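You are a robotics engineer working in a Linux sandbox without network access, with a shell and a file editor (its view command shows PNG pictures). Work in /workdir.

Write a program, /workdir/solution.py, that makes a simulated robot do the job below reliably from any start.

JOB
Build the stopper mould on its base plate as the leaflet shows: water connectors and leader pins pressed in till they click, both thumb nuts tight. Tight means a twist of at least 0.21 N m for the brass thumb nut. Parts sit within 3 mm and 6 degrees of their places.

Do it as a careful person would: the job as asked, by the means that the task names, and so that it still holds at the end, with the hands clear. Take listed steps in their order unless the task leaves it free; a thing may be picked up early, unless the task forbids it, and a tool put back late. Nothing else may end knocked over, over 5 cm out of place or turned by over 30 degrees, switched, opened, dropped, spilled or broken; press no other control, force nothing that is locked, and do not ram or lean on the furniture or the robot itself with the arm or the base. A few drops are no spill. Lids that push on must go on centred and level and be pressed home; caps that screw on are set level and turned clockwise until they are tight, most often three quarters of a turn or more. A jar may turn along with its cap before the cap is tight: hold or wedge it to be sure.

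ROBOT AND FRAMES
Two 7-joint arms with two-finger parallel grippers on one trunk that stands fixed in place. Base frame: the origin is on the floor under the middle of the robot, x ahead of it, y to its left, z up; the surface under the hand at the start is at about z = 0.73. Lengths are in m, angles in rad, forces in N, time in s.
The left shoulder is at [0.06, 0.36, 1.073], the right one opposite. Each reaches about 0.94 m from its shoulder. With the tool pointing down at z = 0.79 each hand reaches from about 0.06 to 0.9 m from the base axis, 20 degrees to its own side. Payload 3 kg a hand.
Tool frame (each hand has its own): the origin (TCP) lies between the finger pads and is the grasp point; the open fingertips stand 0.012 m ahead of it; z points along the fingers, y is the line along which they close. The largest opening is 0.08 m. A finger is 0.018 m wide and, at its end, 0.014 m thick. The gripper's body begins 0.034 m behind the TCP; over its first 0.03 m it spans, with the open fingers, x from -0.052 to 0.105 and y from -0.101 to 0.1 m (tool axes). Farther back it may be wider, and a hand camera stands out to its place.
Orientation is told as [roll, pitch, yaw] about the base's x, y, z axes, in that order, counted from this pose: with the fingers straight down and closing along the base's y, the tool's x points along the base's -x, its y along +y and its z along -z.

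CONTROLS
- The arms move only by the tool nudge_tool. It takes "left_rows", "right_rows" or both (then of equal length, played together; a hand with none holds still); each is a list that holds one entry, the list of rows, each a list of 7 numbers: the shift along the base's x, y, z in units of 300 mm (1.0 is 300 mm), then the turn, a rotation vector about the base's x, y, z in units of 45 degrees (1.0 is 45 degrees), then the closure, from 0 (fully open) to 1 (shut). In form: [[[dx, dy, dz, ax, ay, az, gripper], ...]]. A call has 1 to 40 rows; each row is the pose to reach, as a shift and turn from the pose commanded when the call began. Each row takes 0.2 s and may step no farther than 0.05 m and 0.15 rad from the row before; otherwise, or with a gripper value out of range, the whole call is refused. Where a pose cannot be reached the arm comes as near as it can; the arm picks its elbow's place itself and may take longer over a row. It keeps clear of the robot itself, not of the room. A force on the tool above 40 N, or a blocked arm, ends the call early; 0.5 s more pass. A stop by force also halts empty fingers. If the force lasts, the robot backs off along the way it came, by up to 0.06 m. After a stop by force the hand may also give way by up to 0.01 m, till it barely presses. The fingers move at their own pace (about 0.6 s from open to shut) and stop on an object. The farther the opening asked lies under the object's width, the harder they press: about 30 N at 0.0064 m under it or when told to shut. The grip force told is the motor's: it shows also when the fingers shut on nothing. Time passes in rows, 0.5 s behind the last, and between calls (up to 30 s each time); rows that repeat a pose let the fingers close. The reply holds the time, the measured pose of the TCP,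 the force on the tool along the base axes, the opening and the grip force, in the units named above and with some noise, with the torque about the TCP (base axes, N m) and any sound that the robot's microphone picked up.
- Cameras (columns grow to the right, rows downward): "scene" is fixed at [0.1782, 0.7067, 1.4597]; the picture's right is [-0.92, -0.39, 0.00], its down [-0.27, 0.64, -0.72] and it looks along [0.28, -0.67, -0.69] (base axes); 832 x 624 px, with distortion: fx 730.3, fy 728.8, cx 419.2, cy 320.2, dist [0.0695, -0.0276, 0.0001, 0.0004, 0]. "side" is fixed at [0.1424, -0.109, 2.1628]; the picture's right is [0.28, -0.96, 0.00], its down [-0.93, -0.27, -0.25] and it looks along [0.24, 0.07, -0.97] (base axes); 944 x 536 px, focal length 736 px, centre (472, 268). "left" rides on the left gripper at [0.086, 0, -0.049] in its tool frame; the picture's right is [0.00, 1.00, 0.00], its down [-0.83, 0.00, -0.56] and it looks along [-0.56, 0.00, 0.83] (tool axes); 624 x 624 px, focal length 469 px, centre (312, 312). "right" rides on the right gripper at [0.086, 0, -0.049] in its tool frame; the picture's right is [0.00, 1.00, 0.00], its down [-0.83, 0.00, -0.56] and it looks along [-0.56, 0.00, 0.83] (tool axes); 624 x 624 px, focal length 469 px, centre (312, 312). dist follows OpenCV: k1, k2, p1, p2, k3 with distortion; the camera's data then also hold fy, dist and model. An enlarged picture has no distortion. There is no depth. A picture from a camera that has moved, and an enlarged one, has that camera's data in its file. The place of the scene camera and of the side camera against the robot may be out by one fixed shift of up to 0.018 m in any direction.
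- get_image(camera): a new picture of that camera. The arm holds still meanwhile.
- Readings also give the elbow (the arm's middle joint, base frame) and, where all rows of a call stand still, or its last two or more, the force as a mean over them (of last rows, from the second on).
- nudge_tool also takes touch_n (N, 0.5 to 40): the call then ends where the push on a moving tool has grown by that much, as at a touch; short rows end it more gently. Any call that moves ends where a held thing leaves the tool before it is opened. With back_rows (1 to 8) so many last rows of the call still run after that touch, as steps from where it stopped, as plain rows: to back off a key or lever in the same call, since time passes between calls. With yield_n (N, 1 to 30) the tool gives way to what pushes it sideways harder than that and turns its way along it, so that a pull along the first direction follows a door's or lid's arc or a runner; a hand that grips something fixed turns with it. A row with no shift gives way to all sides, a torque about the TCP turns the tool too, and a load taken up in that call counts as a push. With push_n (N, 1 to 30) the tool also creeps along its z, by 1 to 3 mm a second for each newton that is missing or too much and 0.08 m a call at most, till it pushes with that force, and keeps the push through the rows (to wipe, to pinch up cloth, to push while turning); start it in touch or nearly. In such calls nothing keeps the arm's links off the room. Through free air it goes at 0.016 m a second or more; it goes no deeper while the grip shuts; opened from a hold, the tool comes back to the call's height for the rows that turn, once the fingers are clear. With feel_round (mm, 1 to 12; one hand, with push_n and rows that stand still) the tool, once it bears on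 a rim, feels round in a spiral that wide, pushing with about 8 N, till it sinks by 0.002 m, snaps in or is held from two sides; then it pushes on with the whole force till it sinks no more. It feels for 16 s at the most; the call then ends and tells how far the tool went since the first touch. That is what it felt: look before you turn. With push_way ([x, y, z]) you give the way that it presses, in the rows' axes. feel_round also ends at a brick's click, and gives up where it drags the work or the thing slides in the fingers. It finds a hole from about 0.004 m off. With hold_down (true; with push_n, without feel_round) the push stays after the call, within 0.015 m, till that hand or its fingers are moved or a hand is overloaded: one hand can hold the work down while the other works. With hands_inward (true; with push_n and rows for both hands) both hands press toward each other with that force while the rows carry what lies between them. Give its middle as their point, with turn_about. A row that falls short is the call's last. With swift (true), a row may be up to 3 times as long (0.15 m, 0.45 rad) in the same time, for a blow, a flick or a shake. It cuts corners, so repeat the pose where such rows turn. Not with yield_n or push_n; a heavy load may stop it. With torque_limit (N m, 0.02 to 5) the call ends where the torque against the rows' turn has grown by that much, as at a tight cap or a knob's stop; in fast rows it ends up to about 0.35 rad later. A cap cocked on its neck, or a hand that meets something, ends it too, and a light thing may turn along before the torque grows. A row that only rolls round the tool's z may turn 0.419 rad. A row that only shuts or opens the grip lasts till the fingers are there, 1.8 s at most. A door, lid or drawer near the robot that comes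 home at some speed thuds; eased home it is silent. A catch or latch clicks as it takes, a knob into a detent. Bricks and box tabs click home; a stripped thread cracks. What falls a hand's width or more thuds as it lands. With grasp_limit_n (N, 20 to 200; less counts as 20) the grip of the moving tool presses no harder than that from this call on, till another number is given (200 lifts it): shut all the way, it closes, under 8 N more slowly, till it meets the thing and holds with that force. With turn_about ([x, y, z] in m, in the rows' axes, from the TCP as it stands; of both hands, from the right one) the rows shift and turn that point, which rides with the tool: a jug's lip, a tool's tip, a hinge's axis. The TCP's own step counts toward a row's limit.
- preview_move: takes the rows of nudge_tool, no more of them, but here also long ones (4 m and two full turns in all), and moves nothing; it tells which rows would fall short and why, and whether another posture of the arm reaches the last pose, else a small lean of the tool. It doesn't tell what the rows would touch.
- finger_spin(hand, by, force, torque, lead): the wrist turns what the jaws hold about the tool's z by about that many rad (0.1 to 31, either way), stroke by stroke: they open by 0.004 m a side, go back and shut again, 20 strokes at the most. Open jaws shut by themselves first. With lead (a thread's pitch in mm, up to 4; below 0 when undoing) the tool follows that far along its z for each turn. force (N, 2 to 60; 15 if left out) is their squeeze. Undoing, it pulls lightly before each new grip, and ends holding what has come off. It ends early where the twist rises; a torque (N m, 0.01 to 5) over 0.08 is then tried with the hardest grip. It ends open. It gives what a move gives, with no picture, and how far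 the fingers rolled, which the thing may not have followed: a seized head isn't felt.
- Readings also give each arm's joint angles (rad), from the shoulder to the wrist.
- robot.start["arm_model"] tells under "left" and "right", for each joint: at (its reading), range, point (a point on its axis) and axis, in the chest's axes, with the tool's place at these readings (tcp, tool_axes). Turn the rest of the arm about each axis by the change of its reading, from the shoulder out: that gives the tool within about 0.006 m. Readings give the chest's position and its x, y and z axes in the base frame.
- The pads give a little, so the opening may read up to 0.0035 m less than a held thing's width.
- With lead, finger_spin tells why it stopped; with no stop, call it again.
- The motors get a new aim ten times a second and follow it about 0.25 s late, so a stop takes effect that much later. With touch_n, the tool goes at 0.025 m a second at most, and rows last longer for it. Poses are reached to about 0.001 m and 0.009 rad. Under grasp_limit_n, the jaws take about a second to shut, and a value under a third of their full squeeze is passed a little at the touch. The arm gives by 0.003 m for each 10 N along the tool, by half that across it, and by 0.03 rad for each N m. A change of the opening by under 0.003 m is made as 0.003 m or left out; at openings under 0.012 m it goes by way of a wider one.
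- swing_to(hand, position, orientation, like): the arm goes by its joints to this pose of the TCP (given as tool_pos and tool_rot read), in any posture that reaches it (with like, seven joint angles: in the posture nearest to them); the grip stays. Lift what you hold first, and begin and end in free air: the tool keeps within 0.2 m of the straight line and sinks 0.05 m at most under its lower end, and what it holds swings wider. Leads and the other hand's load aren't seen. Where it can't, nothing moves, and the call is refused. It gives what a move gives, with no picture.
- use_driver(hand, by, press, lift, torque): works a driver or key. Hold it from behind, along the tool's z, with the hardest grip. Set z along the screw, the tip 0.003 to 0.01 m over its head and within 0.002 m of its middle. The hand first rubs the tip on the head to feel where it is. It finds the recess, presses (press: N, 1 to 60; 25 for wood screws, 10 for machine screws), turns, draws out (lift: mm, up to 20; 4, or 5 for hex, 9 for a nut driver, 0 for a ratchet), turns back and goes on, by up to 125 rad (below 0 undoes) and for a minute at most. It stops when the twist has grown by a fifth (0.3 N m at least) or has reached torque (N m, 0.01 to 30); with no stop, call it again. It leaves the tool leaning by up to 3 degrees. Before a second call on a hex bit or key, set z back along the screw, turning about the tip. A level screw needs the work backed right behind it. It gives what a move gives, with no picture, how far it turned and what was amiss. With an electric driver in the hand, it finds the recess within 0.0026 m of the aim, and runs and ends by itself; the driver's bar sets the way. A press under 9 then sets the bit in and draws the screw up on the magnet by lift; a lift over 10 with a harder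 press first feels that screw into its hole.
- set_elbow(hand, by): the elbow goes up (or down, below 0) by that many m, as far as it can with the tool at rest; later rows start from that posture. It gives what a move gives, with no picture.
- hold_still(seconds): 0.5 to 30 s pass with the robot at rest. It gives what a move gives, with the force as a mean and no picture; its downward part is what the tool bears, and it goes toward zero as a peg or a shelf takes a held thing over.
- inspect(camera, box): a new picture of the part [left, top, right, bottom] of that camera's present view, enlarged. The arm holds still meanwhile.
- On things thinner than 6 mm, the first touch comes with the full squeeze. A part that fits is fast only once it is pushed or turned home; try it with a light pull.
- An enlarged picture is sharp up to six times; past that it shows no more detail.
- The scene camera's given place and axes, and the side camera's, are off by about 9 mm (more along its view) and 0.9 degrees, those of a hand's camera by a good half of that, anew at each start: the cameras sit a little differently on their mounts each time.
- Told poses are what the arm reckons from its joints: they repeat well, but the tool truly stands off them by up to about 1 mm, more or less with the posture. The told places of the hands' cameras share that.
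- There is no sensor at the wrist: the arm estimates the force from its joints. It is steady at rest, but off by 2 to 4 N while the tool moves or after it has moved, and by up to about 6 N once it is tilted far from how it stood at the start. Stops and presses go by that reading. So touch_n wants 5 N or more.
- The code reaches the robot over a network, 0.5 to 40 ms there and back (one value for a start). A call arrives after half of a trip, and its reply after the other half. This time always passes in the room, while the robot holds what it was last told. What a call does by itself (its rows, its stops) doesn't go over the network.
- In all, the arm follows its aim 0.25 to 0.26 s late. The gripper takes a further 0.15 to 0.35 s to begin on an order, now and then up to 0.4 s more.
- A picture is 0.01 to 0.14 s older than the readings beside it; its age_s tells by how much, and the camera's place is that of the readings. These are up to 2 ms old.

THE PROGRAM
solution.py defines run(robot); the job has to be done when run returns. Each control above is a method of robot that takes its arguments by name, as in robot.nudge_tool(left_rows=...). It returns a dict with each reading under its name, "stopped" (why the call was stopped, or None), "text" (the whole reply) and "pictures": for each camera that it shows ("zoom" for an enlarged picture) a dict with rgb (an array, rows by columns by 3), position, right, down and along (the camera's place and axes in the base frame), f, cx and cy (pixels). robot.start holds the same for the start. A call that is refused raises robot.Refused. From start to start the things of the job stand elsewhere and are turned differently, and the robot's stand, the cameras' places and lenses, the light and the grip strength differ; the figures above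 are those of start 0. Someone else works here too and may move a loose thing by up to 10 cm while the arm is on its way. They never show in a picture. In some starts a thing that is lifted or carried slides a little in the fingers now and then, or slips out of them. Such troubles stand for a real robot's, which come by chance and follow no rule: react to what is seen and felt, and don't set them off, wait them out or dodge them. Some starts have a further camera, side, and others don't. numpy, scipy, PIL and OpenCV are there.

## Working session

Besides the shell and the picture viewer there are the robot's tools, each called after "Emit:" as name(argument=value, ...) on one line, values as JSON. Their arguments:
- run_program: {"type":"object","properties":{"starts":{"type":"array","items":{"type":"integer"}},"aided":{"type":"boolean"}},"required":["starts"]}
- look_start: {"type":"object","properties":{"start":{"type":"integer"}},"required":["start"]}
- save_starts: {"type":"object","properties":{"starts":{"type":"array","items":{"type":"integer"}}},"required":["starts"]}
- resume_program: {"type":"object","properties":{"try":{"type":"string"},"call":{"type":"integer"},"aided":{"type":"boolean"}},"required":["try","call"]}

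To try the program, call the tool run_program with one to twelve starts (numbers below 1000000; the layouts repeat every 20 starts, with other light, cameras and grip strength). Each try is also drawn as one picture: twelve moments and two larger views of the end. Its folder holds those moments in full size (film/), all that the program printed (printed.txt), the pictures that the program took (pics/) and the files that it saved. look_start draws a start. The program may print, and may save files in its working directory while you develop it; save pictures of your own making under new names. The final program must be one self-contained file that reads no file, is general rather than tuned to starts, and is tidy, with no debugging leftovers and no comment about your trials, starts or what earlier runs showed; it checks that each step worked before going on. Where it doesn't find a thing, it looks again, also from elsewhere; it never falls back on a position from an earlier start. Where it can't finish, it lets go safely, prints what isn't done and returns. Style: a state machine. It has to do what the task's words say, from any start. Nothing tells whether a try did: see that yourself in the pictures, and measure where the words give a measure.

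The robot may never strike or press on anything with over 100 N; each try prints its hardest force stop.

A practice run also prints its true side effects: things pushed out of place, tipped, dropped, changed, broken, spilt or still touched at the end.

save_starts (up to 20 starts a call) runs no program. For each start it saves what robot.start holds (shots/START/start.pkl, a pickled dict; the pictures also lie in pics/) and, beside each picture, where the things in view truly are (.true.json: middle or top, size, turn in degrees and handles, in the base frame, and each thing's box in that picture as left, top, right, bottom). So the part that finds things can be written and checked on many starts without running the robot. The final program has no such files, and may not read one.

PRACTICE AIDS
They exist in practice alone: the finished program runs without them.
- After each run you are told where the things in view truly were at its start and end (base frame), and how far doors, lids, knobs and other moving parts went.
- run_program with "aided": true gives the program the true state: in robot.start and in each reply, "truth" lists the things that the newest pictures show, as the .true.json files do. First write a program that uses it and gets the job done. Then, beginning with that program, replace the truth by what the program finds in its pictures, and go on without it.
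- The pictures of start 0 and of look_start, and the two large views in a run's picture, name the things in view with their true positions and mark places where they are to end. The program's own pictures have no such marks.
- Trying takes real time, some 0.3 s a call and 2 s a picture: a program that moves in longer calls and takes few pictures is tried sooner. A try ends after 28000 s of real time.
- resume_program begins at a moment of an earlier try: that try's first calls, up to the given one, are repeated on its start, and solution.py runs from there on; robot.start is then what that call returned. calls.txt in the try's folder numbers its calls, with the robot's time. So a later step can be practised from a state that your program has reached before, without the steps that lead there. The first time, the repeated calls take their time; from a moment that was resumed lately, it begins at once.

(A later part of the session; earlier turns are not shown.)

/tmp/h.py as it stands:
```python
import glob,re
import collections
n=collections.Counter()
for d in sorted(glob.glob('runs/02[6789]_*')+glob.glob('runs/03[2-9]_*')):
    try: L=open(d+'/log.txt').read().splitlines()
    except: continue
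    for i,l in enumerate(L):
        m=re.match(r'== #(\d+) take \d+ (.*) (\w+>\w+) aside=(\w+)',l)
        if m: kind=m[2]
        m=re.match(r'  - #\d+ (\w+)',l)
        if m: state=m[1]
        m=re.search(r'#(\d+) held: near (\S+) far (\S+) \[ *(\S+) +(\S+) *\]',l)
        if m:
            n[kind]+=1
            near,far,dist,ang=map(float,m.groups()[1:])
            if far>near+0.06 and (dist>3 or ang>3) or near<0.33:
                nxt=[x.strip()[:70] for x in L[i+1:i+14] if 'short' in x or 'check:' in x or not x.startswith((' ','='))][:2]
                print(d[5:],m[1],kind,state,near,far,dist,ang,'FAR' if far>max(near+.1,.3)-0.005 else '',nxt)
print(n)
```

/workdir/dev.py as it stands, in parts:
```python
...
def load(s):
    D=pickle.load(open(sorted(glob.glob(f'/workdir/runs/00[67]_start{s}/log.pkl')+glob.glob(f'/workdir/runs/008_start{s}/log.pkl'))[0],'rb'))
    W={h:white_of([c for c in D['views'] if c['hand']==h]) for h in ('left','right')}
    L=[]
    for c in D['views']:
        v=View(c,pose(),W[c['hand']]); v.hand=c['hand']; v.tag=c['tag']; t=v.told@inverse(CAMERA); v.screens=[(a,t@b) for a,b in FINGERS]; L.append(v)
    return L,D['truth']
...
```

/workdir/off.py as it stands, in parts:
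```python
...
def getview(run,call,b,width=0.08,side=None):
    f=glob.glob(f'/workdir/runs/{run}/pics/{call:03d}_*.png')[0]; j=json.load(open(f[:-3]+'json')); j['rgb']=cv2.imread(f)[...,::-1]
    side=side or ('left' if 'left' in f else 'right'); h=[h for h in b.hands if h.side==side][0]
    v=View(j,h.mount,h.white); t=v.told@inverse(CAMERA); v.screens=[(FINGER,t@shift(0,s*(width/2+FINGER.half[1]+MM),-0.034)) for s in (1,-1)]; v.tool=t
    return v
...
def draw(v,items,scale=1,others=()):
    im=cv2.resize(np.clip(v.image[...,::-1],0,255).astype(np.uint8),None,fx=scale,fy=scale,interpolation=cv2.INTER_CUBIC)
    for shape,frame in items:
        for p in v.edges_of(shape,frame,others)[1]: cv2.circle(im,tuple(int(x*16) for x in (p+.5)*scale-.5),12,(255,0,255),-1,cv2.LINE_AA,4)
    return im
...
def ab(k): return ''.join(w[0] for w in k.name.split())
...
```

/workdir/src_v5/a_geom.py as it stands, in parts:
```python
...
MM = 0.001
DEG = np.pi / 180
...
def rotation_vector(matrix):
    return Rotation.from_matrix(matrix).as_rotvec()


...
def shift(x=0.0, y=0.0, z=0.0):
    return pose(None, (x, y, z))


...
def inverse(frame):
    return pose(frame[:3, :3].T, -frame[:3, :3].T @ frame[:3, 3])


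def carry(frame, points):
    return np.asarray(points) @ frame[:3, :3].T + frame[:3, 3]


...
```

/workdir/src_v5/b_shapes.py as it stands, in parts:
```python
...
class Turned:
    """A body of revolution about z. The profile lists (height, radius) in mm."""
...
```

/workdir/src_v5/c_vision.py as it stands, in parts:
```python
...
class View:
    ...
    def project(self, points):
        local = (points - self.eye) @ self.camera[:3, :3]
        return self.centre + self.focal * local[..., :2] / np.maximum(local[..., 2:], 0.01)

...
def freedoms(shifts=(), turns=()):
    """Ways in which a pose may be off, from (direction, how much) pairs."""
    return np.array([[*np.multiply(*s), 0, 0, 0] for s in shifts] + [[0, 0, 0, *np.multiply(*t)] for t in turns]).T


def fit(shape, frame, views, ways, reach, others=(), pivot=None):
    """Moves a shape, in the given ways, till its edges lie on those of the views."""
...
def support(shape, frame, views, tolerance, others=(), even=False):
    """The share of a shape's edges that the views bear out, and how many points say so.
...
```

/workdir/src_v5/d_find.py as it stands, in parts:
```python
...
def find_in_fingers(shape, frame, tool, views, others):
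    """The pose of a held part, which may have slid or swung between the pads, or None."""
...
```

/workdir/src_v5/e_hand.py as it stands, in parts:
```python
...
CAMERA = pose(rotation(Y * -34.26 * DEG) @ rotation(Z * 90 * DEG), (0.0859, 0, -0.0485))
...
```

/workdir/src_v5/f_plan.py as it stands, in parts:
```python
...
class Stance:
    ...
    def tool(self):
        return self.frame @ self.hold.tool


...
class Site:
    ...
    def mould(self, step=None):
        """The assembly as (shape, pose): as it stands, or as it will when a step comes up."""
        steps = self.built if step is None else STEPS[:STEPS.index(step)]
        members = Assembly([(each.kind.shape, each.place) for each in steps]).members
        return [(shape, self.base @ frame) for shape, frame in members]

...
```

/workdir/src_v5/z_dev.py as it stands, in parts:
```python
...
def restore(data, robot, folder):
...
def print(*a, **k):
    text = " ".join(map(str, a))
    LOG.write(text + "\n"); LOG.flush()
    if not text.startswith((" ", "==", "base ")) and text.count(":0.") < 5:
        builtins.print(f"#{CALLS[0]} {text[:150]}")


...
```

```bash
cd /workdir && python3 /tmp/h.py | grep FAR | awk '{print $1,$2}' > /tmp/far.txt; cat > /tmp/t6.py <<'EOF'
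exec(open('/workdir/off.py').read())
np.set_printoptions(precision=1,suppress=True,linewidth=190)
for l in open('/tmp/far.txt'):
    run,call=l.split(); call=int(call)
    fs=sorted(glob.glob(f'/workdir/runs/{run}/state_*.pkl'))
    a=[f for f in fs if int(os.path.basename(f)[6:10])<call][-1]; c=[f for f in fs if int(os.path.basename(f)[6:10])>=call][0]
    if 'insert' not in a: continue
    try:
        A,C=[restore(open(f,'rb').read(),None,os.path.dirname(f)) for f in (a,c)]
    except Exception as e: print(run,e); continue
    M=C.held@inverse(A.held)
    print(run,call,ab(A.thing.kind),'shift at tcp (tool axes)',M[:3,3]*1e3,'turn',rotation_vector(M[:3,:3])/DEG,'tool z',A.carrier.tool[:3,2],'com',carry(A.held,Z*A.thing.kind.shape.half)*1e3)
EOF
python3 /tmp/t6.py
```

```text
026_start30 227 ep shift at tcp (tool axes) [ 1.   0.1 -0.7] turn [0.2 0.1 0. ] tool z [ 0.  0. -1.] com [ 0.1 -0.2 38.2]
026_start34 326 rrp shift at tcp (tool axes) [0.8 0.7 7.1] turn [ 0.1 -0.8 -0.1] tool z [ 0.  0. -1.] com [ 0.2 -0.1  9.3]
027_start28 369 ep shift at tcp (tool axes) [3.4 0.6 8.6] turn [0.1 1.1 0. ] tool z [ 0. -0. -1.] com [-0.4  0.7 36.7]
027_start29 214 bep shift at tcp (tool axes) [-1.   1.1  5.5] turn [-0.2 -0.8  0.1] tool z [-0.   0.3 -1. ] com [-1.2 -0.4 11.3]
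027_start29 612 cc shift at tcp (tool axes) [ 3.5  0.3 13.8] turn [ 0.  -4.4  0. ] tool z [ 0.  0. -1.] com [ 0.2 -0.4 13.2]
028_start20 594 cc shift at tcp (tool axes) [1.9 0.4 3.2] turn [ 0.  -1.2  0. ] tool z [ 0.  0. -1.] com [ 0.   0.1 13.1]
028_start31 571 bcp shift at tcp (tool axes) [-1.1  0.5  6.4] turn [ 0.2 -0.1 -0.1] tool z [-0. -0. -1.] com [-0.2  0.1 10.3]
028_start32 463 cc shift at tcp (tool axes) [0.7 0.4 4.4] turn [ 0.1 -0.9  0. ] tool z [ 0.  0. -1.] com [ 0.3 -0.  12.7]
028_start37 1150 rs shift at tcp (tool axes) [-6.6 -0.1 -5.4] turn [0.  3.7 0. ] tool z [ 0. -0. -1.] com [ 0.1  0.6 15.3]
029_start40 608 rb shift at tcp (tool axes) [-0.8  0.7  7.6] turn [0.1 0.2 0. ] tool z [ 0.  0. -1.] com [ 0.1  0.  23.7]
029_start42 427 bep shift at tcp (tool axes) [-0.6  0.6  5. ] turn [-0.1 -0.1  0.2] tool z [ 0.   0.3 -1. ] com [-0.9  0.1 11.2]
029_start44 367 rb shift at tcp (tool axes) [-0.1  1.   3.6] turn [-0.  -0.4  0. ] tool z [ 0. -0. -1.] com [ 0.  -0.2 23.9]
029_start46 383 rb shift at tcp (tool axes) [-0.6 -1.2 13.4] turn [-0.1 -0.9  0.3] tool z [ 0. -0. -1.] com [ 0.1  0.4 23.8]
029_start46 593 tn shift at tcp (tool axes) [-0.9 -0.4  3.9] turn [-0.3  0.8  0. ] tool z [ 0.  0. -1.] com [-0.9  0.  16.9]
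029_start47 543 bcp shift at tcp (tool axes) [ 3.4 -0.9 -3.8] turn [-0.3  4.5  0.2] tool z [-0.  -0.5 -0.9] com [-31.8   0.1  32.9]
029_start47 547 bcp shift at tcp (tool axes) [-2.6 -0.   3.2] turn [0.  0.5 0. ] tool z [-0.  -0.6 -0.8] com [-25.7  -0.7  31.5]
029_start49 392 rb shift at tcp (tool axes) [-1.2 -0.3  5.2] turn [-0.1 -1.4  0. ] tool z [ 0.  0. -1.] com [-0.4  0.1 24. ]
029_start49 409 scp shift at tcp (tool axes) [-0.7 -0.2  6.2] turn [ 0.1 -0.1  0.1] tool z [ 0. -0. -1.] com [-0.1  0.1  6.8]
029_start50 496 lp shift at tcp (tool axes) [-1.7  0.6  3.2] turn [-0.2 -0.2 -0. ] tool z [-0. -0. -1.] com [ 0.4 -0.2 16.4]
032_start51 425 scp shift at tcp (tool axes) [-0.8 -0.6  6.5] turn [ 0.  -0.3 -0. ] tool z [-0.  0. -1.] com [-0.2  0.4  6.8]
032_start52 340 rb shift at tcp (tool axes) [-0.4  0.4 10.3] turn [0.  0.4 0. ] tool z [-0. -0. -1.] com [-0.5 -0.3 24.1]
032_start55 457 rb shift at tcp (tool axes) [-0.8  0.2  2.5] turn [-0.  -7.7  0.1] tool z [-0.   0.5 -0.9] com [-0.4  0.  30.7]
032_start62 375 rb shift at tcp (tool axes) [-1.1  0.1  7.7] turn [-0.1  1.4  0.1] tool z [ 0.  0. -1.] com [-0.8  0.2 23.7]
033_start11 439 ep shift at tcp (tool axes) [-0.1  0.3 -0.4] turn [ 0.   0.7 -0. ] tool z [-0.  0. -1.] com [ 0.6 -0.  37.9]
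033_start11 447 ep shift at tcp (tool axes) [-8.8  0.1 -0.4] turn [-0.1 12.3  0. ] tool z [ 0.  0. -1.] com [ 0.1  0.3 38.1]
033_start11 2001 bcp shift at tcp (tool axes) [-0.9 -0.6  6.5] turn [-0.1 -0.2 -0. ] tool z [ 0. -0. -1.] com [0.4 0.3 9.8]
033_start13 232 bep shift at tcp (tool axes) [-1.6 -1.1  4.8] turn [ 0.2 -1.1  0.1] tool z [ 0.  -0.3 -1. ] com [-2.   0.2 11.4]
033_start18 444 ep shift at tcp (tool axes) [-2.4  0.2  3.4] turn [ 0.1  3.7 -0. ] tool z [ 0. -0. -1.] com [-0.8  0.2 38.7]
033_start6 231 ep shift at tcp (tool axes) [10.3  0.1 12. ] turn [  0.2 -12.5   0. ] tool z [-0.  0. -1.] com [-0.1  0.1 38.4]
033_start6 870 rrp shift at tcp (tool axes) [-0.3 -0.2  4.7] turn [-0.3 -0.1  0.3] tool z [-0. -0. -1.] com [ 0.3 -0.1  9.5]
033_start6 1033 rb shift at tcp (tool axes) [-9.4 -0.5 -7.1] turn [-0.5  8.9  0.2] tool z [-0. -0. -1.] com [ 0.1 -0.7 24.4]
033_start6 1037 rb shift at tcp (tool axes) [-3.6  0.5 -0.6] turn [ 0.1 33.1 -0. ] tool z [-0.  -0.2 -1. ] com [-5.5 -1.  17.1]
```

```bash
cd /workdir && cat src/c_vision.py | sed -n 1,330p
```

```text
# ---------------------------------------------------------------- vision

LUMA_CHROMA = np.array([[0.3, 0.5, 0.2], [0.7, -0.7, 0.0], [0.4, 0.4, -0.8]], np.float32)
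HUES = {"red": (2, 14), "copper": (20, 13), "brass": (43, 13), "yellow": (50, 12),
        "green": (135, 30), "blue": (216, 24)}
DARKS = {"black": 0.95, "jet": 0.6}


def sample(image, pixels, mode=cv2.INTER_LINEAR):
    pixels = np.atleast_3d(pixels).astype(np.float32)
    return cv2.remap(image, pixels[..., 0], pixels[..., 1], mode)


def bearings(tensor, faint):
    """The directions of the edges in a structure tensor, as vectors at twice their angle, of length up to 1."""
    xx, xy, yy = np.moveaxis(tensor, -1, 0)
    strength = np.sqrt(xx + yy) + 1e-3
    return np.dstack([yy - xx, -2 * xy]) / (strength * (strength + faint))[..., None]


def structure(image, blur):
    """The structure tensor (xx, xy, yy) of a picture's colour gradient."""
    image = cv2.GaussianBlur(cv2.transform(image, LUMA_CHROMA / 32), (0, 0), blur)
    dx, dy = cv2.Scharr(image, -1, 1, 0), cv2.Scharr(image, -1, 0, 1)
    return cv2.merge([cv2.transform(product, np.ones((1, 3))) for product in (dx * dx, dx * dy, dy * dy)])


class View:
    """One picture of a hand's camera. 'screens' are the (shape, pose) that stand in its way."""

    def __init__(self, picture, mount, white, screens=()):
        axes = np.c_[picture["right"], picture["down"], picture["along"]]
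        self.told = pose(Rotation.from_matrix(axes).as_matrix(), picture["position"])
        self.camera = self.told @ mount
        self.focal = picture["f"]
        self.centre = np.array([picture["cx"], picture["cy"]]) - 0.5
        self.rgb, self.white = np.ascontiguousarray(picture["rgb"], np.uint8), white.astype(np.float32)
        self.size = np.array(self.rgb.shape[1::-1])
        self.screens = list(screens)
        self.heeded = np.full(self.rgb.shape[:2], 255, np.uint8)
        self.level = np.median(self.image)
        self.faint = max(2.5, 3 * np.sqrt(np.median(self.tensor[..., 0] + self.tensor[..., 2])))

    @property
    def image(self):
        return cv2.transform(np.float32(self.rgb), np.diag(1 / self.white))

    @property
    @functools.lru_cache(maxsize=6)
    def tensor(self):
        """The heeded edges. They take much memory, so only those of the last few views are kept."""
        return structure(self.image, 0.7) * cv2.merge([np.float32(self.heeded) / 255] * 3)

    def heeding(self, mask):
        """The view with its edges counted only as far as a mask (0 to 1) says."""
        view = copy.copy(self)
        view.heeded = np.uint8(self.heeded * mask)
        return view

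    def since(self, earlier):
        """The view as far as its fine detail differs from that of an earlier one from about the same place."""
        def detail(view):
            shades = np.log(cv2.GaussianBlur(view.image, (0, 0), 0.9) + 0.3 * view.level) @ LUMA_CHROMA.T
            return shades - cv2.GaussianBlur(shades, (0, 0), 2.5)

        def energy(image):
            return cv2.GaussianBlur(np.sum(image ** 2, axis=2), (0, 0), 2)

        now, before = detail(self), detail(earlier)
        greys = [np.uint8(np.clip(128 + 400 * image[..., 0], 0, 255)) for image in (now, before)]
        flow = np.clip(cv2.calcOpticalFlowFarneback(*greys, None, 0.5, 1, 61, 3, 5, 1.1, 0), -2, 2)
        before = sample(before, np.dstack(np.meshgrid(*map(np.arange, self.size))) + flow, cv2.INTER_CUBIC)
        change = energy(now - before)
        new = np.clip(change / (4 * np.median(change) + 0.2 * energy(before)) - 1, 0, 1)
        return self.heeding(cv2.dilate(new, np.ones((3, 3))))

    def apart_from(self, solids):
        """The view without the edges of some known (shape, pose), and without all of the round ones."""
        mask = np.ones_like(self.heeded)
        for shape, frame in solids:
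            if isinstance(shape, Turned):
                cv2.fillConvexPoly(mask, np.rint(self.outline(shape, frame, 0)).astype(np.int32), 0)
            reach = 1.3 * MM * self.scale(frame[:3, 3])
            _, pixels, normals = self.edges_of(shape, frame)
            along = normals[:, ::-1] * [reach, -reach]
            cv2.polylines(mask, np.rint(np.stack([pixels - along, pixels + along], axis=1)).astype(np.int32),
                          False, 0, int(np.clip(1.5 * reach, 3, 15)))
        return self.heeding(mask)

    @property
    def eye(self):
        return self.camera[:3, 3]

    def project(self, points):
        local = (points - self.eye) @ self.camera[:3, :3]
        return self.centre + self.focal * local[..., :2] / np.maximum(local[..., 2:], 0.01)

    def on_level(self, pixels, height):
        rays = np.insert((pixels - self.centre) / self.focal, 2, 1, axis=-1) @ self.camera[:3, :3].T
        return self.eye + rays * (height - self.eye[2]) / np.minimum(rays[..., 2:], -0.05)

    def shows(self, points, others=()):
        """Which points lie in the picture with nothing in front of them."""
        pixels = self.project(points)
        shown = np.all((pixels > 5) & (pixels < self.size - 6), axis=1)
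        for shape, frame in (*self.screens, *others):
            if shown.any():
                local = inverse(frame)
                shown[shown] = ~shape.hides(carry(local, points[shown]), carry(local, self.eye))
        return shown

    def edges_of(self, shape, frame, others=()):
        """A shape's edge points in this view, with their pixels and normals."""
        edges = shape.edges(carry(inverse(frame), self.eye))
        points = carry(frame, edges[:, :3])
        shown = self.shows(points, others)
        points, tangents = points[shown], edges[shown, 3:] @ frame[:3, :3].T
        pixels = self.project(points)
        along = unit(self.project(points + 1e-4 * tangents) - pixels)
        return points, pixels, np.c_[along[:, 1], -along[:, 0]]

    def edge_strength(self, pixels, normals, offsets):
        """How clearly (0 to 1) an edge of the right direction shows at offsets along each normal."""
        tensor = sample(self.tensor, pixels[:, None] + normals[:, None] * offsets[:, None], cv2.INTER_CUBIC)
        nx, ny = normals.T[:, :, None]
        across = tensor[..., 0] * nx ** 2 + 2 * tensor[..., 1] * nx * ny + tensor[..., 2] * ny ** 2
        strength = np.sqrt(np.maximum(4 * across - 3 * (tensor[..., 0] + tensor[..., 2]), 0))
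        return strength / (strength + self.faint)

    def outline(self, shape, frame, margin):
        """The convex polygon that a shape, grown by a margin, covers in the picture."""
        return cv2.convexHull(self.project(carry(frame, shape.corners(margin))).astype(np.float32))[:, 0]

    def colour_at(self, colour, pixels):
        return colour_match(colour, sample(self.rgb, np.clip(pixels, 0, self.size - 1)[None]) / self.white, self.level)[0]

    def scale(self, point):
        """Pixels for each metre at a point."""
        return self.focal / max((point - self.eye) @ self.camera[:3, 2], 0.02)


class EdgeSearch:
    """The edges that a view shows near a shape's expected ones."""

    def __init__(self, view, shape, frame, reach, others=()):
        self.view = view
        self.points, self.pixels, self.normals = view.edges_of(shape, frame, others)
        self.scale = view.scale(frame[:3, 3])
        self.reach = max(reach * self.scale, 2.0)
        offsets = np.arange(-np.ceil(self.reach) - 1, np.ceil(self.reach) + 1.1, 0.5 if self.reach < 12 else 1)
        if not len(self.points):
            self.peaks = self.places = np.zeros((0, 1))
            return
        strength = view.edge_strength(self.pixels, self.normals, offsets)
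        before, at, after = strength[:, :-2], strength[:, 1:-1], strength[:, 2:]
        self.peaks = np.where((at >= before) & (at > after) & (at > 0.35), at, 0)
        self.places = offsets[1:-1] + (offsets[1] - offsets[0]) * np.clip(
            0.5 * (before - after) / np.minimum(before - 2 * at + after, -1e-6), -1, 1)

    def match(self, expected, width):
        """For each point the offset of the likeliest edge, and its weight."""
        weights = self.peaks ** 2 * np.exp(-0.5 * ((self.places - expected[:, None]) / width) ** 2)
        best = np.arange(len(weights)), weights.argmax(axis=1)
        return self.places[best], weights[best]

    def slopes(self, origin):
        """How each point's offset changes as the shape shifts and turns about an origin."""
        turn = self.view.camera[:3, :3]
        depth = (self.points - self.view.eye) @ turn[:, 2]
        forward = -np.sum((self.pixels - self.view.centre) * self.normals, axis=1)
        by_shift = np.c_[self.normals * self.view.focal, forward] / depth[:, None] @ turn.T
        return np.hstack([by_shift, np.cross(self.points - origin, by_shift)])


def freedoms(shifts=(), turns=()):
    """Ways in which a pose may be off, from (direction, how much) pairs."""
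    return np.array([[*np.multiply(*s), 0, 0, 0] for s in shifts] + [[0, 0, 0, *np.multiply(*t)] for t in turns]).T


def fit(shape, frame, views, ways, reach, others=(), pivot=None):
    """Moves a shape, in the given ways, till its edges lie on those of the views."""
    pivot = frame[:3, 3] if pivot is None else pivot
    amounts = np.zeros(ways.shape[1])

    def moved():
        twist = ways @ amounts
        return pose(rotation(twist[3:]), pivot + twist[:3]) @ shift(*-pivot) @ frame

    for span in (reach, reach / 2, reach / 4):
        searches = [EdgeSearch(view, shape, moved(), span, others) for view in views]
        searches = [(s, s.slopes(pivot) @ ways) for s in searches if len(s.points) > 5]
        start = amounts.copy()
        for narrowing in (0.7, 0.5, 0.35, 0.25, 0.2):
            normal, gradient = np.eye(len(amounts)), -amounts
            for search, slopes in searches:
                expected = slopes @ (amounts - start)
                width = max(search.reach * narrowing, 1.0)
                found, weights = search.match(expected, width)
                weighted = slopes.T * weights / (4 * width ** 2)
                normal = normal + weighted @ slopes
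                gradient = gradient + weighted @ (found - expected)
            amounts = amounts + np.linalg.solve(normal, gradient)
    return moved()


def promise(shape, frames, views, blur, others=()):
    """How well, roughly, the views' edges suit each of many like poses of a shape."""
    merits = np.zeros(len(frames))
    for view in views:
        edges = shape.edges(carry(inverse(frames[0]), view.eye))
        edges = edges[view.shows(carry(frames[0], edges[:, :3]), others)]
        if len(edges):
            edges = edges[::len(edges) // 150 + 1]
            weights = rarity(edges[:, 3:]) / len(edges)
            field = cv2.GaussianBlur(bearings(view.tensor, view.faint), (0, 0), blur * view.scale(frames[0, :3, 3]))
            for some in np.array_split(np.arange(len(frames)), 10):
                start, end = (view.project(points @ frames[some, :3, :3].transpose(0, 2, 1) + frames[some, None, :3, 3])
                              for points in (edges[:, :3], edges[:, :3] + 1e-4 * edges[:, 3:]))
                x, y = np.moveaxis(unit(end - start), -1, 0)
                found = sample(field, start)
                merits[some] += (found[..., 0] * (x * x - y * y) + found[..., 1] * 2 * x * y) @ weights
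    return merits


def rarity(directions):
    """Weights of mean 1 under which edges count the less, the more of them have the same direction."""
    weights = np.maximum(np.sum(np.abs(directions @ directions.T) > 0.97, axis=1), 4) ** -0.5
    return weights / weights.mean()


def support(shape, frame, views, tolerance, others=(), even=False):
    """The share of a shape's edges that the views bear out, and how many points say so.
    If it is to be even, one long straight edge doesn't make up for the rest."""
    shares = [np.zeros(0)]
    for view in views:
        search = EdgeSearch(view, shape, frame, 2 * tolerance, others)
        if len(search.points):
            weights = search.match(np.zeros(len(search.points)), max(tolerance * search.scale, 0.8))[1]
            shown = np.minimum(weights / 0.5, 1)
            shares.append(min(shown, shown * rarity(search.normals), key=np.sum) if even else shown)
    shares = np.concatenate(shares)
    return shares.sum() / (len(shares) + 5), len(shares)


def colour_match(colour, rgb, level):
    """How well (0 to 1) white-balanced pixels suit a named colour."""
    hue, saturation, value = np.moveaxis(cv2.cvtColor(np.atleast_3d(rgb), cv2.COLOR_RGB2HSV), -1, 0)
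    chroma = saturation * value / level
    if colour in DARKS:
        return np.clip(2.5 * (1 - value / level / DARKS[colour]), 0, 1) * (chroma < 0.2)
    if colour == "steel":
        return np.clip((value / level - 0.4) / 0.3, 0, 1) * (saturation < 0.2)
    if colour == "cream":
        return (value > level) * (saturation < 0.4) * 1.0
    middle, spread = HUES[colour]
    off = np.abs((hue - middle + 180) % 360 - 180) / spread
    match = np.clip(2 - 1.3 * off, 0, 1) * np.clip((saturation - 0.15) / 0.15, 0, 1) * np.clip(chroma / 0.15, 0, 1)
    return np.maximum(match, 0.45 * (value > 225)) if colour in ("brass", "copper") else match


def paint_match(kind, frame, view, others=()):
    """How well the worst of a thing's colours shows where it should, less how its main one shows around it."""
    shares = []
    for colour, low, high in kind.paint:
        points = carry(frame, kind.shape.skin(carry(inverse(frame), view.eye), low * MM, high * MM))
        points = points[view.shows(points, others)]
        if len(points):
            shares.append(view.colour_at(colour, view.project(points)).mean())
    around = view.colour_at(kind.paint[0][0], trace(view.outline(kind.shape, frame, 6 * MM), 3)).mean()
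    return min(shares, default=0.0) - around * (kind.paint[0][0] != "steel")


def find_ports(view, height):
    """The base plate's pose from its blue and red rings, or None."""
    rings = []
    for colour in ("blue", "red"):
        mask = colour_match(colour, cv2.GaussianBlur(view.image, (0, 0), 0.8), view.level) > 0.4
        found = []
        for contour in cv2.findContours(mask.astype(np.uint8), cv2.RETR_EXTERNAL, cv2.CHAIN_APPROX_NONE)[0]:
            points = view.on_level(contour[:, 0].astype(float), height)
            radii = np.linalg.norm(points - points.mean(axis=0), axis=1)
            if 10 * MM < radii.mean() < 16 * MM and radii.std() < 1.5 * MM:
                found.append(points.mean(axis=0))
        rings.append(found)
    blue_port, red_port = Assembly.PORTS
    for blue, red in itertools.product(*rings):
        if abs(np.linalg.norm(blue - red) - np.linalg.norm(blue_port - red_port)) < 6 * MM:
            turn = rotation(Z * np.arctan2(*(blue - red)[1::-1]))
            return pose(turn, (blue + red) / 2) @ shift(*-(blue_port + red_port) / 2)
    return None


def calibrate(views, base):
    """Finds the base plate's pose and how each camera sits on its mount.

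    'views' holds for each hand its pictures of the plate. Returns the pose and the mounts."""
    shape = Assembly()
    spread = np.array([0.02, 0.02, 0.01, 0.05] + [0.005, 0.005, 0.005, 0.01, 0.01, 0.01] * len(views))

    def apply(values):
        mounts = {}
        for side, six in zip(views, values[4:].reshape(-1, 6)):
            mounts[side] = pose(rotation(six[3:]), six[:3])
            for view in views[side]:
                view.camera = view.told @ mounts[side]
        return shift(*values[:3]) @ base @ spin(Z, values[3]), mounts

    def misfit(values):
        frame = apply(values)[0]
        return np.concatenate([weights * np.sum((view.project(carry(frame, points)) - pixels) * normals, axis=1)
                               for view, points, pixels, normals, weights in marks] + [values / spread])

    marks = []
    for view in itertools.chain(*views.values()):
        rough = find_ports(view, base[2, 3])
        rough = base if rough is None or gap(rough, base)[0] > 0.04 else rough
        anyhow = freedoms([(axis, 0.01) for axis in (X, Y, Z)], [(axis, 0.03) for axis in (X, Y, Z)])
        frame = fit(shape, fit(shape, rough, [view], anyhow, 8 * MM), [view], anyhow, 3 * MM)
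        if support(shape, frame, [view], 0.5 * MM)[0] > 0.45:
            search = EdgeSearch(view, shape, frame, MM)
            offsets, weights = search.match(np.zeros(len(search.points)), 1.0)
            marks.append((view, carry(inverse(frame), search.points),
                          search.pixels + search.normals * offsets[:, None], search.normals, weights / 8))
    if any(sum(mark[0] in own for mark in marks) < 4 for own in views.values()):
        return None
    return apply(least_squares(misfit, np.zeros(len(spread)), x_scale=spread).x)
```

```bash
cd /workdir && cat >> off.py <<'EOF'
def view_for(run,b,hand,call):
    """the picture taken from the hand's present pose"""
    eye=(hand.tool@CAMERA)[:3,3]; best=None
    for f in glob.glob(f'/workdir/runs/{run}/pics/*_{hand.side}.json'):
        j=json.load(open(f)); d=np.linalg.norm(np.array(j['position'])-eye)
        if d<0.0015:
            n=int(os.path.basename(f).split('_')[0])
            if best is None or (round(d,4),n)<best[:2]: best=(round(d,4),n)
    return getview(run,best[1],b,hand.width,hand.side) if best else None
EOF
cat > heldtest.py <<'EOF'
import sys,os
os.environ['OMP_NUM_THREADS']='1'; os.environ['OPENBLAS_NUM_THREADS']='1'
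exec(open('/workdir/off.py').read())
cv2.setNumThreads(1); dev_view=lambda *a,**k:None
np.set_printoptions(precision=1,suppress=True,linewidth=190)
def cases(pick):
    for d in sorted(glob.glob('/workdir/runs/029_*')+glob.glob('/workdir/runs/03[2-9]_*')):
        run=os.path.basename(d); L=open(d+'/log.txt').read().splitlines(); first=False
        for l in L:
            if l.startswith('== '): kind=' '.join(l.split()[4:-2]); first='aside=False' in l
            if l.endswith(' insert') and first:
                first=False
                if pick(kind): yield run,int(l.split()[1][1:])
if __name__=='__main__':
    part=int(sys.argv[1]); pins=sys.argv[2]=='pins'
    C=list(cases(lambda k:(k=='ejector pin')==pins)); C=C[part::2] if pins else C[part::8]
    for run,call in C:
        f=f'/workdir/runs/{run}/state_{call:04d}_insert.pkl'; b=restore(open(f,'rb').read(),None,os.path.dirname(f)); h=b.carrier
        v=view_for(run,b,h,call)
        if v is None: continue
        tall=[(s,fr) for s,fr in b.site.mould() if s.height>0.06]; out=[]
        for dz in (0,0.004,0.011):
            r=find_in_fingers(b.thing.kind.shape,h.tool@shift(z=-dz)@b.held,h.tool,[v],tall)
            if r is None: out.append('None'); continue
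            M=inverse(h.tool)@r@inverse(b.held); e=(inverse(h.tool)@r)[:3,3]-b.held[:3,3]
            out.append(f"{e[0]*1e3:5.1f} {e[2]*1e3:5.1f} {rotation_vector(M[:3,:3])[1]/DEG:5.1f}")
        print(run,call,ab(b.thing.kind),'|',' | '.join(out),flush=True)
EOF
cat > heldsum.py <<'EOF'
import sys,numpy as np
rows=[l for f in sys.argv[1:] for l in open(f)]; bad=[0,0,0]
for l in rows:
    p=[np.array(x.split(),float) if 'None' not in x else np.full(3,99.) for x in l.split('|')[1:]]
    b=[abs(p[0][0])>1.5 or abs(p[0][1])>2.5 or abs(p[0][2])>2]+[abs(x[0]-p[0][0])>1.2 or abs(x[1]-p[0][1])>2.5 for x in p[1:]]
    bad=np.add(bad,b)
    if b[0]: print(l.rstrip())
print(len(rows),'bad',bad)
EOF
time (python3 heldtest.py 0 pins > /tmp/h0.txt & python3 heldtest.py 1 pins > /tmp/h1.txt; wait); python3 heldsum.py /tmp/h0.txt /tmp/h1.txt; head -20 /tmp/h0.txt
```

```text
032_start55 288 ep |   2.0  -0.6   1.1 |  -8.8  -3.7   0.2 |  -0.1 -10.7   0.0
92 bad [ 1 88 84]
029_start40 292 ep |   0.4  -0.1   0.4 |  -0.6  -4.0  -0.2 |  -0.1 -10.8   0.1
029_start40 491 ep |  -0.6   0.4  -0.2 |   2.1  -3.4   1.0 |  -1.0 -10.6  -0.0
029_start41 304 ep |  -0.1   0.3   0.0 |  -0.8  -4.1  -0.2 |   1.7  -1.7   3.9
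029_start42 444 ep |   0.8   0.4   0.5 |  -0.4  -3.3   0.1 |  -0.4 -10.5   0.2
029_start42 478 ep |   1.0  -0.2   0.6 |  -0.9  -3.1  -0.5 |  -0.1 -10.6   0.0
029_start43 260 ep |   0.5  -0.3   0.2 |   1.8  -1.8   3.7 |   0.3 -11.2   0.1
029_start44 257 ep |   0.1  -0.4   0.4 |  -1.4  -3.7  -0.2 |   2.5  -9.0   7.5
029_start44 291 ep |   0.1  -0.6   0.4 |   1.9  -3.2   1.1 |  -0.6 -10.7   0.0
029_start46 226 ep |  -0.5  -0.0   0.2 |   1.1  -3.1   0.6 |  -1.5 -11.1  -0.4
029_start47 232 ep |  -1.1   0.6  -0.6 |  -1.5  -4.4  -0.3 |  -0.5 -10.0   0.1
029_start47 266 ep |   0.5  -0.6   0.3 |  -0.6  -4.7  -0.2 |   4.5  -4.5   8.2
029_start48 276 ep |  -0.1  -0.0   0.2 |  -4.2   2.1   0.4 |  -5.2  -7.7   0.4
029_start49 266 ep |   0.2  -0.1   0.2 |  -0.7  -4.0   0.0 |   3.0  -3.7   4.4
029_start49 301 ep |   0.4   0.2   0.4 |  -0.8  -3.5  -0.2 |  -1.1 -10.8  -0.3
029_start50 262 ep |   0.2   0.2   0.3 |   1.9  -3.3   1.0 |   2.7  -8.5   7.6
032_start51 238 ep |  -0.3  -0.1   0.3 |  -1.6  -3.5  -0.5 |  -1.2 -10.4  -0.3
032_start51 272 ep |   0.4   0.0   0.5 |  -0.7  -4.2   0.2 |  -0.8 -11.4   0.1
032_start52 223 ep |   0.8  -0.2   0.5 |  -0.5  -3.5  -0.2 |   0.3 -10.6   0.2
032_start53 226 ep |   0.3  -0.1   0.3 |  -0.7  -4.2  -0.1 |  -0.1 -10.5   0.1
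032_start53 260 ep |   0.2  -0.0   0.4 |  -0.9  -4.2  -0.0 |  -0.2 -10.4   0.2
real	3m0.400s
user	5m49.523s
sys	0m0.929s
```

```bash
cd /workdir && cat > /tmp/t7.py <<'EOF'
import sys; sys.argv=['x']; __name__='m'
exec(open('/workdir/heldtest.py').read())
np.set_printoptions(precision=2,suppress=True,linewidth=190)
C=list(cases(lambda k:k=='ejector pin'))[::5]+[('033_start6',230),('033_start11',438),('033_start11',446),('032_start55',288)]
ims=[]
for run,call in C:
    f=f'/workdir/runs/{run}/state_{call:04d}_insert.pkl'; b=restore(open(f,'rb').read(),None,os.path.dirname(f)); h=b.carrier
    v=view_for(run,b,h,call); shape=b.thing.kind.shape
    tall=[(s,fr) for s,fr in b.site.mould() if s.height>0.06]; tool=h.tool
    x, y, z = tool[:3, :3].T
    ways = freedoms([(x, 0.7 * MM), (y, MM), (z, 0.7 * MM)], [(x, 0.01), (y, 0.01), (z, 0.01)])
    F=[fit(shape,tool@shift(z=dz*MM)@b.held,[v],ways,2*MM,tall,tool[:3,3]) for dz in (-10,-6,-3,0,3,6,10)]
    print(run,call,'plain',np.array([support(shape,f,[v],0.4*MM,tall)[0] for f in F]),'even',np.array([support(shape,f,[v],0.4*MM,tall,True)[0] for f in F]))
    ims.append(draw(v,[(shape,F[3])],1,tall)[230:620,212:412])
cv2.imwrite('/workdir/v/m1.png',np.vstack([np.hstack(ims[:8]),np.hstack(ims[-8:])]))
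EOF
python3 /tmp/t7.py; grep -n "EJECTOR_PIN =" -A4 src/b_shapes.py; grep -n "class Turned" -A75 src/b_shapes.py
```

```text
029_start40 292 plain [0.48 0.57 0.56 0.65 0.64 0.52 0.47] even [0.37 0.52 0.5  0.65 0.6  0.41 0.32]
029_start41 321 plain [0.65 0.67 0.69 0.7  0.7  0.59 0.52] even [0.54 0.58 0.62 0.69 0.67 0.48 0.38]
029_start43 260 plain [0.59 0.63 0.67 0.67 0.64 0.56 0.55] even [0.56 0.59 0.64 0.66 0.55 0.44 0.42]
029_start46 209 plain [0.53 0.59 0.6  0.65 0.62 0.5  0.52] even [0.42 0.52 0.53 0.62 0.57 0.39 0.42]
029_start47 266 plain [0.64 0.75 0.79 0.8  0.77 0.66 0.61] even [0.54 0.66 0.78 0.79 0.73 0.54 0.46]
029_start49 284 plain [0.55 0.59 0.63 0.65 0.61 0.53 0.54] even [0.5  0.49 0.5  0.61 0.53 0.41 0.38]
032_start51 238 plain [0.57 0.62 0.66 0.7  0.64 0.57 0.48] even [0.44 0.52 0.61 0.66 0.55 0.44 0.32]
032_start52 240 plain [0.6  0.62 0.6  0.66 0.64 0.55 0.51] even [0.51 0.56 0.51 0.65 0.6  0.45 0.4 ]
032_start54 360 plain [0.6  0.59 0.57 0.59 0.53 0.54 0.5 ] even [0.49 0.54 0.51 0.56 0.41 0.38 0.36]
032_start56 262 plain [0.62 0.66 0.66 0.79 0.77 0.63 0.56] even [0.49 0.57 0.55 0.79 0.74 0.51 0.4 ]
032_start58 301 plain [0.53 0.63 0.66 0.78 0.76 0.62 0.56] even [0.43 0.57 0.58 0.78 0.76 0.51 0.41]
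032_start62 303 plain [0.48 0.51 0.5  0.54 0.44 0.43 0.4 ] even [0.39 0.46 0.43 0.53 0.32 0.33 0.27]
033_start11 438 plain [0.53 0.44 0.47 0.51 0.56 0.5  0.45] even [0.44 0.43 0.39 0.44 0.45 0.42 0.32]
033_start13 613 plain [0.49 0.53 0.54 0.61 0.49 0.48 0.42] even [0.41 0.51 0.54 0.61 0.37 0.41 0.31]
033_start17 279 plain [0.38 0.41 0.44 0.4  0.36 0.34 0.28] even [0.38 0.41 0.44 0.4  0.35 0.27 0.21]
033_start3 281 plain [0.53 0.64 0.68 0.74 0.7  0.56 0.49] even [0.43 0.57 0.62 0.74 0.67 0.44 0.35]
033_start4 281 plain [0.61 0.69 0.72 0.75 0.72 0.61 0.58] even [0.5  0.59 0.63 0.71 0.66 0.45 0.43]
033_start6 230 plain [0.49 0.47 0.53 0.58 0.48 0.45 0.42] even [0.42 0.44 0.46 0.55 0.41 0.35 0.31]
033_start9 344 plain [0.53 0.63 0.74 0.79 0.78 0.63 0.54] even [0.45 0.57 0.74 0.79 0.78 0.53 0.39]
033_start6 230 plain [0.49 0.47 0.53 0.58 0.48 0.45 0.42] even [0.42 0.44 0.46 0.55 0.41 0.35 0.31]
033_start11 438 plain [0.53 0.44 0.47 0.51 0.56 0.5  0.45] even [0.44 0.43 0.39 0.44 0.45 0.42 0.32]
033_start11 446 plain [0.43 0.5  0.52 0.5  0.56 0.53 0.45] even [0.38 0.45 0.45 0.41 0.49 0.42 0.33]
032_start55 288 plain [0.5  0.48 0.57 0.6  0.58 0.49 0.47] even [0.48 0.44 0.52 0.54 0.53 0.38 0.36]
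230:EJECTOR_PIN = Kind("ejector pin", Turned([(0, 7), (6, 7), (6, 4), (87, 4), (88, 3)]), (("steel", 12, 88),), 18, 3)
231-RETAINER_PLATE = Kind("red retainer plate", Block((128, 56, 10), [(0, 5.9), (26, 5.9), (50, 7.6)]),
232-                      (("red", 0, 10),), 7.3)
233-SPRING = Kind("return spring", Turned([(0, 12.5), (2.5, 12.5), (2.5, 11.3), (22, 11.3), (22, 12.5), (24.5, 12.5)],
234-                                      6.5, True), (("yellow", 0, 24.5),), 9, 2)
28:class Turned:
29-    """A body of revolution about z. The profile lists (height, radius) in mm."""
30-
31-    SPACING = 1.2 * MM
32-
33-    def __init__(self, profile, bore=0.0, reversible=False):
34-        self.profile = np.array(profile, float) * MM
35-        self.bore, self.reversible = bore * MM, reversible
36-        self.height, radius = self.profile.max(axis=0)
37-        self.half = np.array([radius, radius, self.height / 2])
38-        self.walls = np.array([[*a, *b] for a, b in itertools.pairwise(self.profile) if b[0] > a[0]])
39-        steps = [point for i, point in enumerate(self.profile) if i in (0, len(profile) - 1)
40-                 or point[0] in (self.profile[i - 1, 0], self.profile[i + 1, 0])]
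41-        self.rims = np.vstack([circle(Z * h, r, self.SPACING) for h, r in steps])
42-        self.mouths = [circle(Z * h, self.bore, self.SPACING) for h in (0, self.height)]
43-
44-    def radius_at(self, height):
45-        return np.interp(height, *self.profile.T, left=0, right=0)
46-
47-    def corners(self, margin):
48-        """Points that span the body, grown by a margin."""
49-        return np.vstack([circle(Z * (h + margin * (2 * h / self.height - 1)), r + margin, 4 * MM)[:, :3]
50-                          for h, r in self.profile])
51-
52-    def surface(self):
53-        """Points all over the body, for keeping clear of it."""
54-        heights = np.linspace(0, self.height, int(self.height / (4 * MM)) + 2)
55-        rings = (*self.profile, *zip(heights, self.radius_at(heights)))
56-        return np.vstack([circle(Z * h, r, 2 * MM)[:, :3] for h, r in rings])
57-
58-    def edges(self, eye):
59-        """The edges that show from a point, as rows of point and tangent."""
60-        distance = np.hypot(*eye[:2]) + 1e-9
61-        toward = np.array([*eye[:2] / distance, 0])
62-        across = np.cross(Z, toward)
63-        found = [self.rims]
64-        for h0, r0, h1, r1 in self.walls:
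65-            cosine = (r0 + (r1 - r0) / (h1 - h0) * (eye[2] - h0)) / distance
66-            for side in (1, -1) if abs(cosine) < 0.9 else ():
67-                outward = cosine * toward + side * np.sqrt(1 - cosine ** 2) * across
68-                found.append(line(Z * h0 + r0 * outward, Z * h1 + r1 * outward, self.SPACING))
69-        if self.bore and not 0 < eye[2] < self.height:
70-            found.append(self.mouths[int(eye[2] > 0)])
71-        found = np.vstack(found)
72-        mouth = np.hypot(found[:, 0], found[:, 1]) < self.bore + 1e-6
73-        return found[mouth | ~self.hides(found[:, :3], eye)]
74-
75-    def hides(self, points, eye):
76-        """Which points lie behind the body, seen from the eye."""
77-        ray = (eye - points)[:, None]
78-        start = points[:, None]
79-        h0, r0, h1, r1 = self.walls.T
80-        ends = (np.stack([h0 + 0.2 * MM, h1 - 0.2 * MM])[:, None] - start[..., 2]) / (ray[..., 2] + 1e-12)
81-        first, last = np.maximum(ends.min(0), 0), np.minimum(ends.max(0), 1)
82-        nearest = -np.sum(start[..., :2] * ray[..., :2], -1) / (np.sum(ray[..., :2] ** 2, -1) + 1e-12)
83-        at = start + ray * np.clip(nearest, first, last)[..., None]
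84-        radius = r0 + (r1 - r0) * (at[..., 2] - h0) / (h1 - h0)
85-        return np.any((first < last) & (np.hypot(at[..., 0], at[..., 1]) < radius - 0.25 * MM), axis=1)
86-
87-    def skin(self, eye, low, high):
88-        """Points of the surface between two heights that face the eye."""
89-        heights, angles = np.meshgrid(np.linspace(low, high, 7)[1:-1], np.arange(12) * np.pi / 6)
90-        outward = np.c_[np.cos(angles.ravel()), np.sin(angles.ravel()), np.zeros(angles.size)]
91-        points = outward * self.radius_at(heights.ravel())[:, None] + Z * heights.ravel()[:, None]
92-        found = [points[np.sum(unit(eye - points) * outward, axis=1) > 0.3]]
93-        for end, facing in ((0, eye[2] < 0), (-1, eye[2] > self.height)):
94-            h, r = self.profile[end]
95-            if facing and low <= h <= high:
96-                found.append(circle(Z * h, (r + self.bore) / 2, 2 * MM)[:, :3])
97-        found = np.vstack(found)
98-        return found[~self.hides(found, eye)]
99-
100-    def attitudes(self):
101-        """The ways in which it can rest on a level surface."""
102-        result = {"upright": pose()}
103-        h, r = self.profile.T
```

View /workdir/v/m1.png

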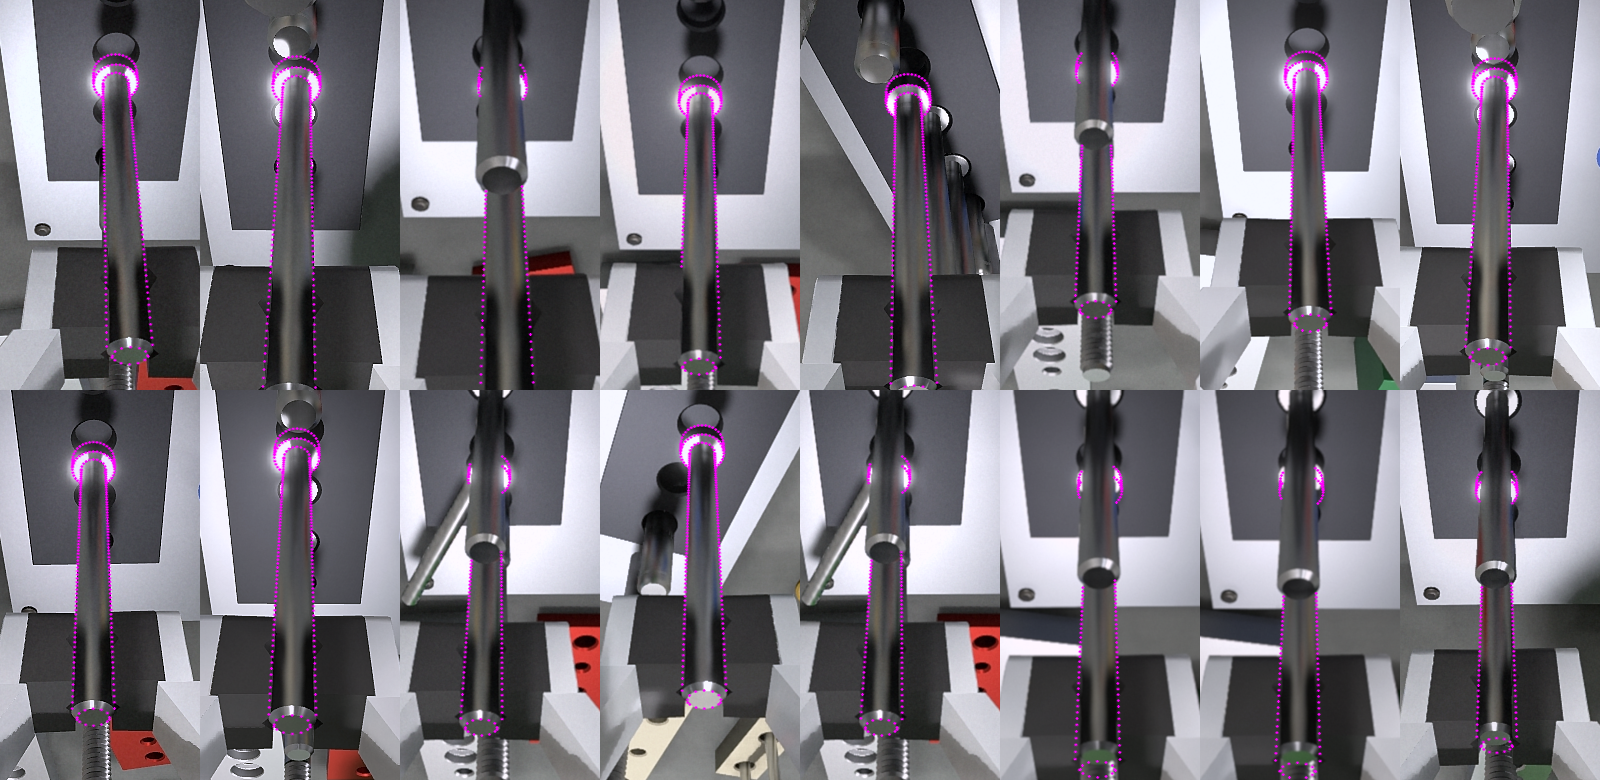

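```bash
cd /workdir && cat > /tmp/t8.py <<'EOF'
import sys; sys.argv=['x']; __name__='m'
exec(open('/workdir/heldtest.py').read())
C=[('029_start40',292),('029_start46',209),('032_start56',262),('033_start9',344)]
ims=[]
for run,call in C:
    f=f'/workdir/runs/{run}/state_{call:04d}_insert.pkl'; b=restore(open(f,'rb').read(),None,os.path.dirname(f)); h=b.carrier
    v=view_for(run,b,h,call); shape=Turned([(0, 7), (6, 7), (6, 4), (87, 4),(87,4), (88, 3)])
    tool=h.tool; x, y, z = tool[:3, :3].T
    ways = freedoms([(x, 0.7 * MM), (y, MM), (z, 0.7 * MM)], [(x, 0.01), (y, 0.01), (z, 0.01)])
    F=fit(shape,tool@b.held,[v],ways,2*MM,[],tool[:3,3]); c=(v.project(carry(F,Z*0.087))*5).astype(int)
    ims.append(draw(v,[(shape,F)],5)[c[1]-170:c[1]+150,c[0]-190:c[0]+190])
cv2.imwrite('/workdir/v/m1.png',np.hstack([cv2.resize(i,(380,320)) for i in ims]))
EOF
python3 /tmp/t8.py
```

```text
(no output)
```

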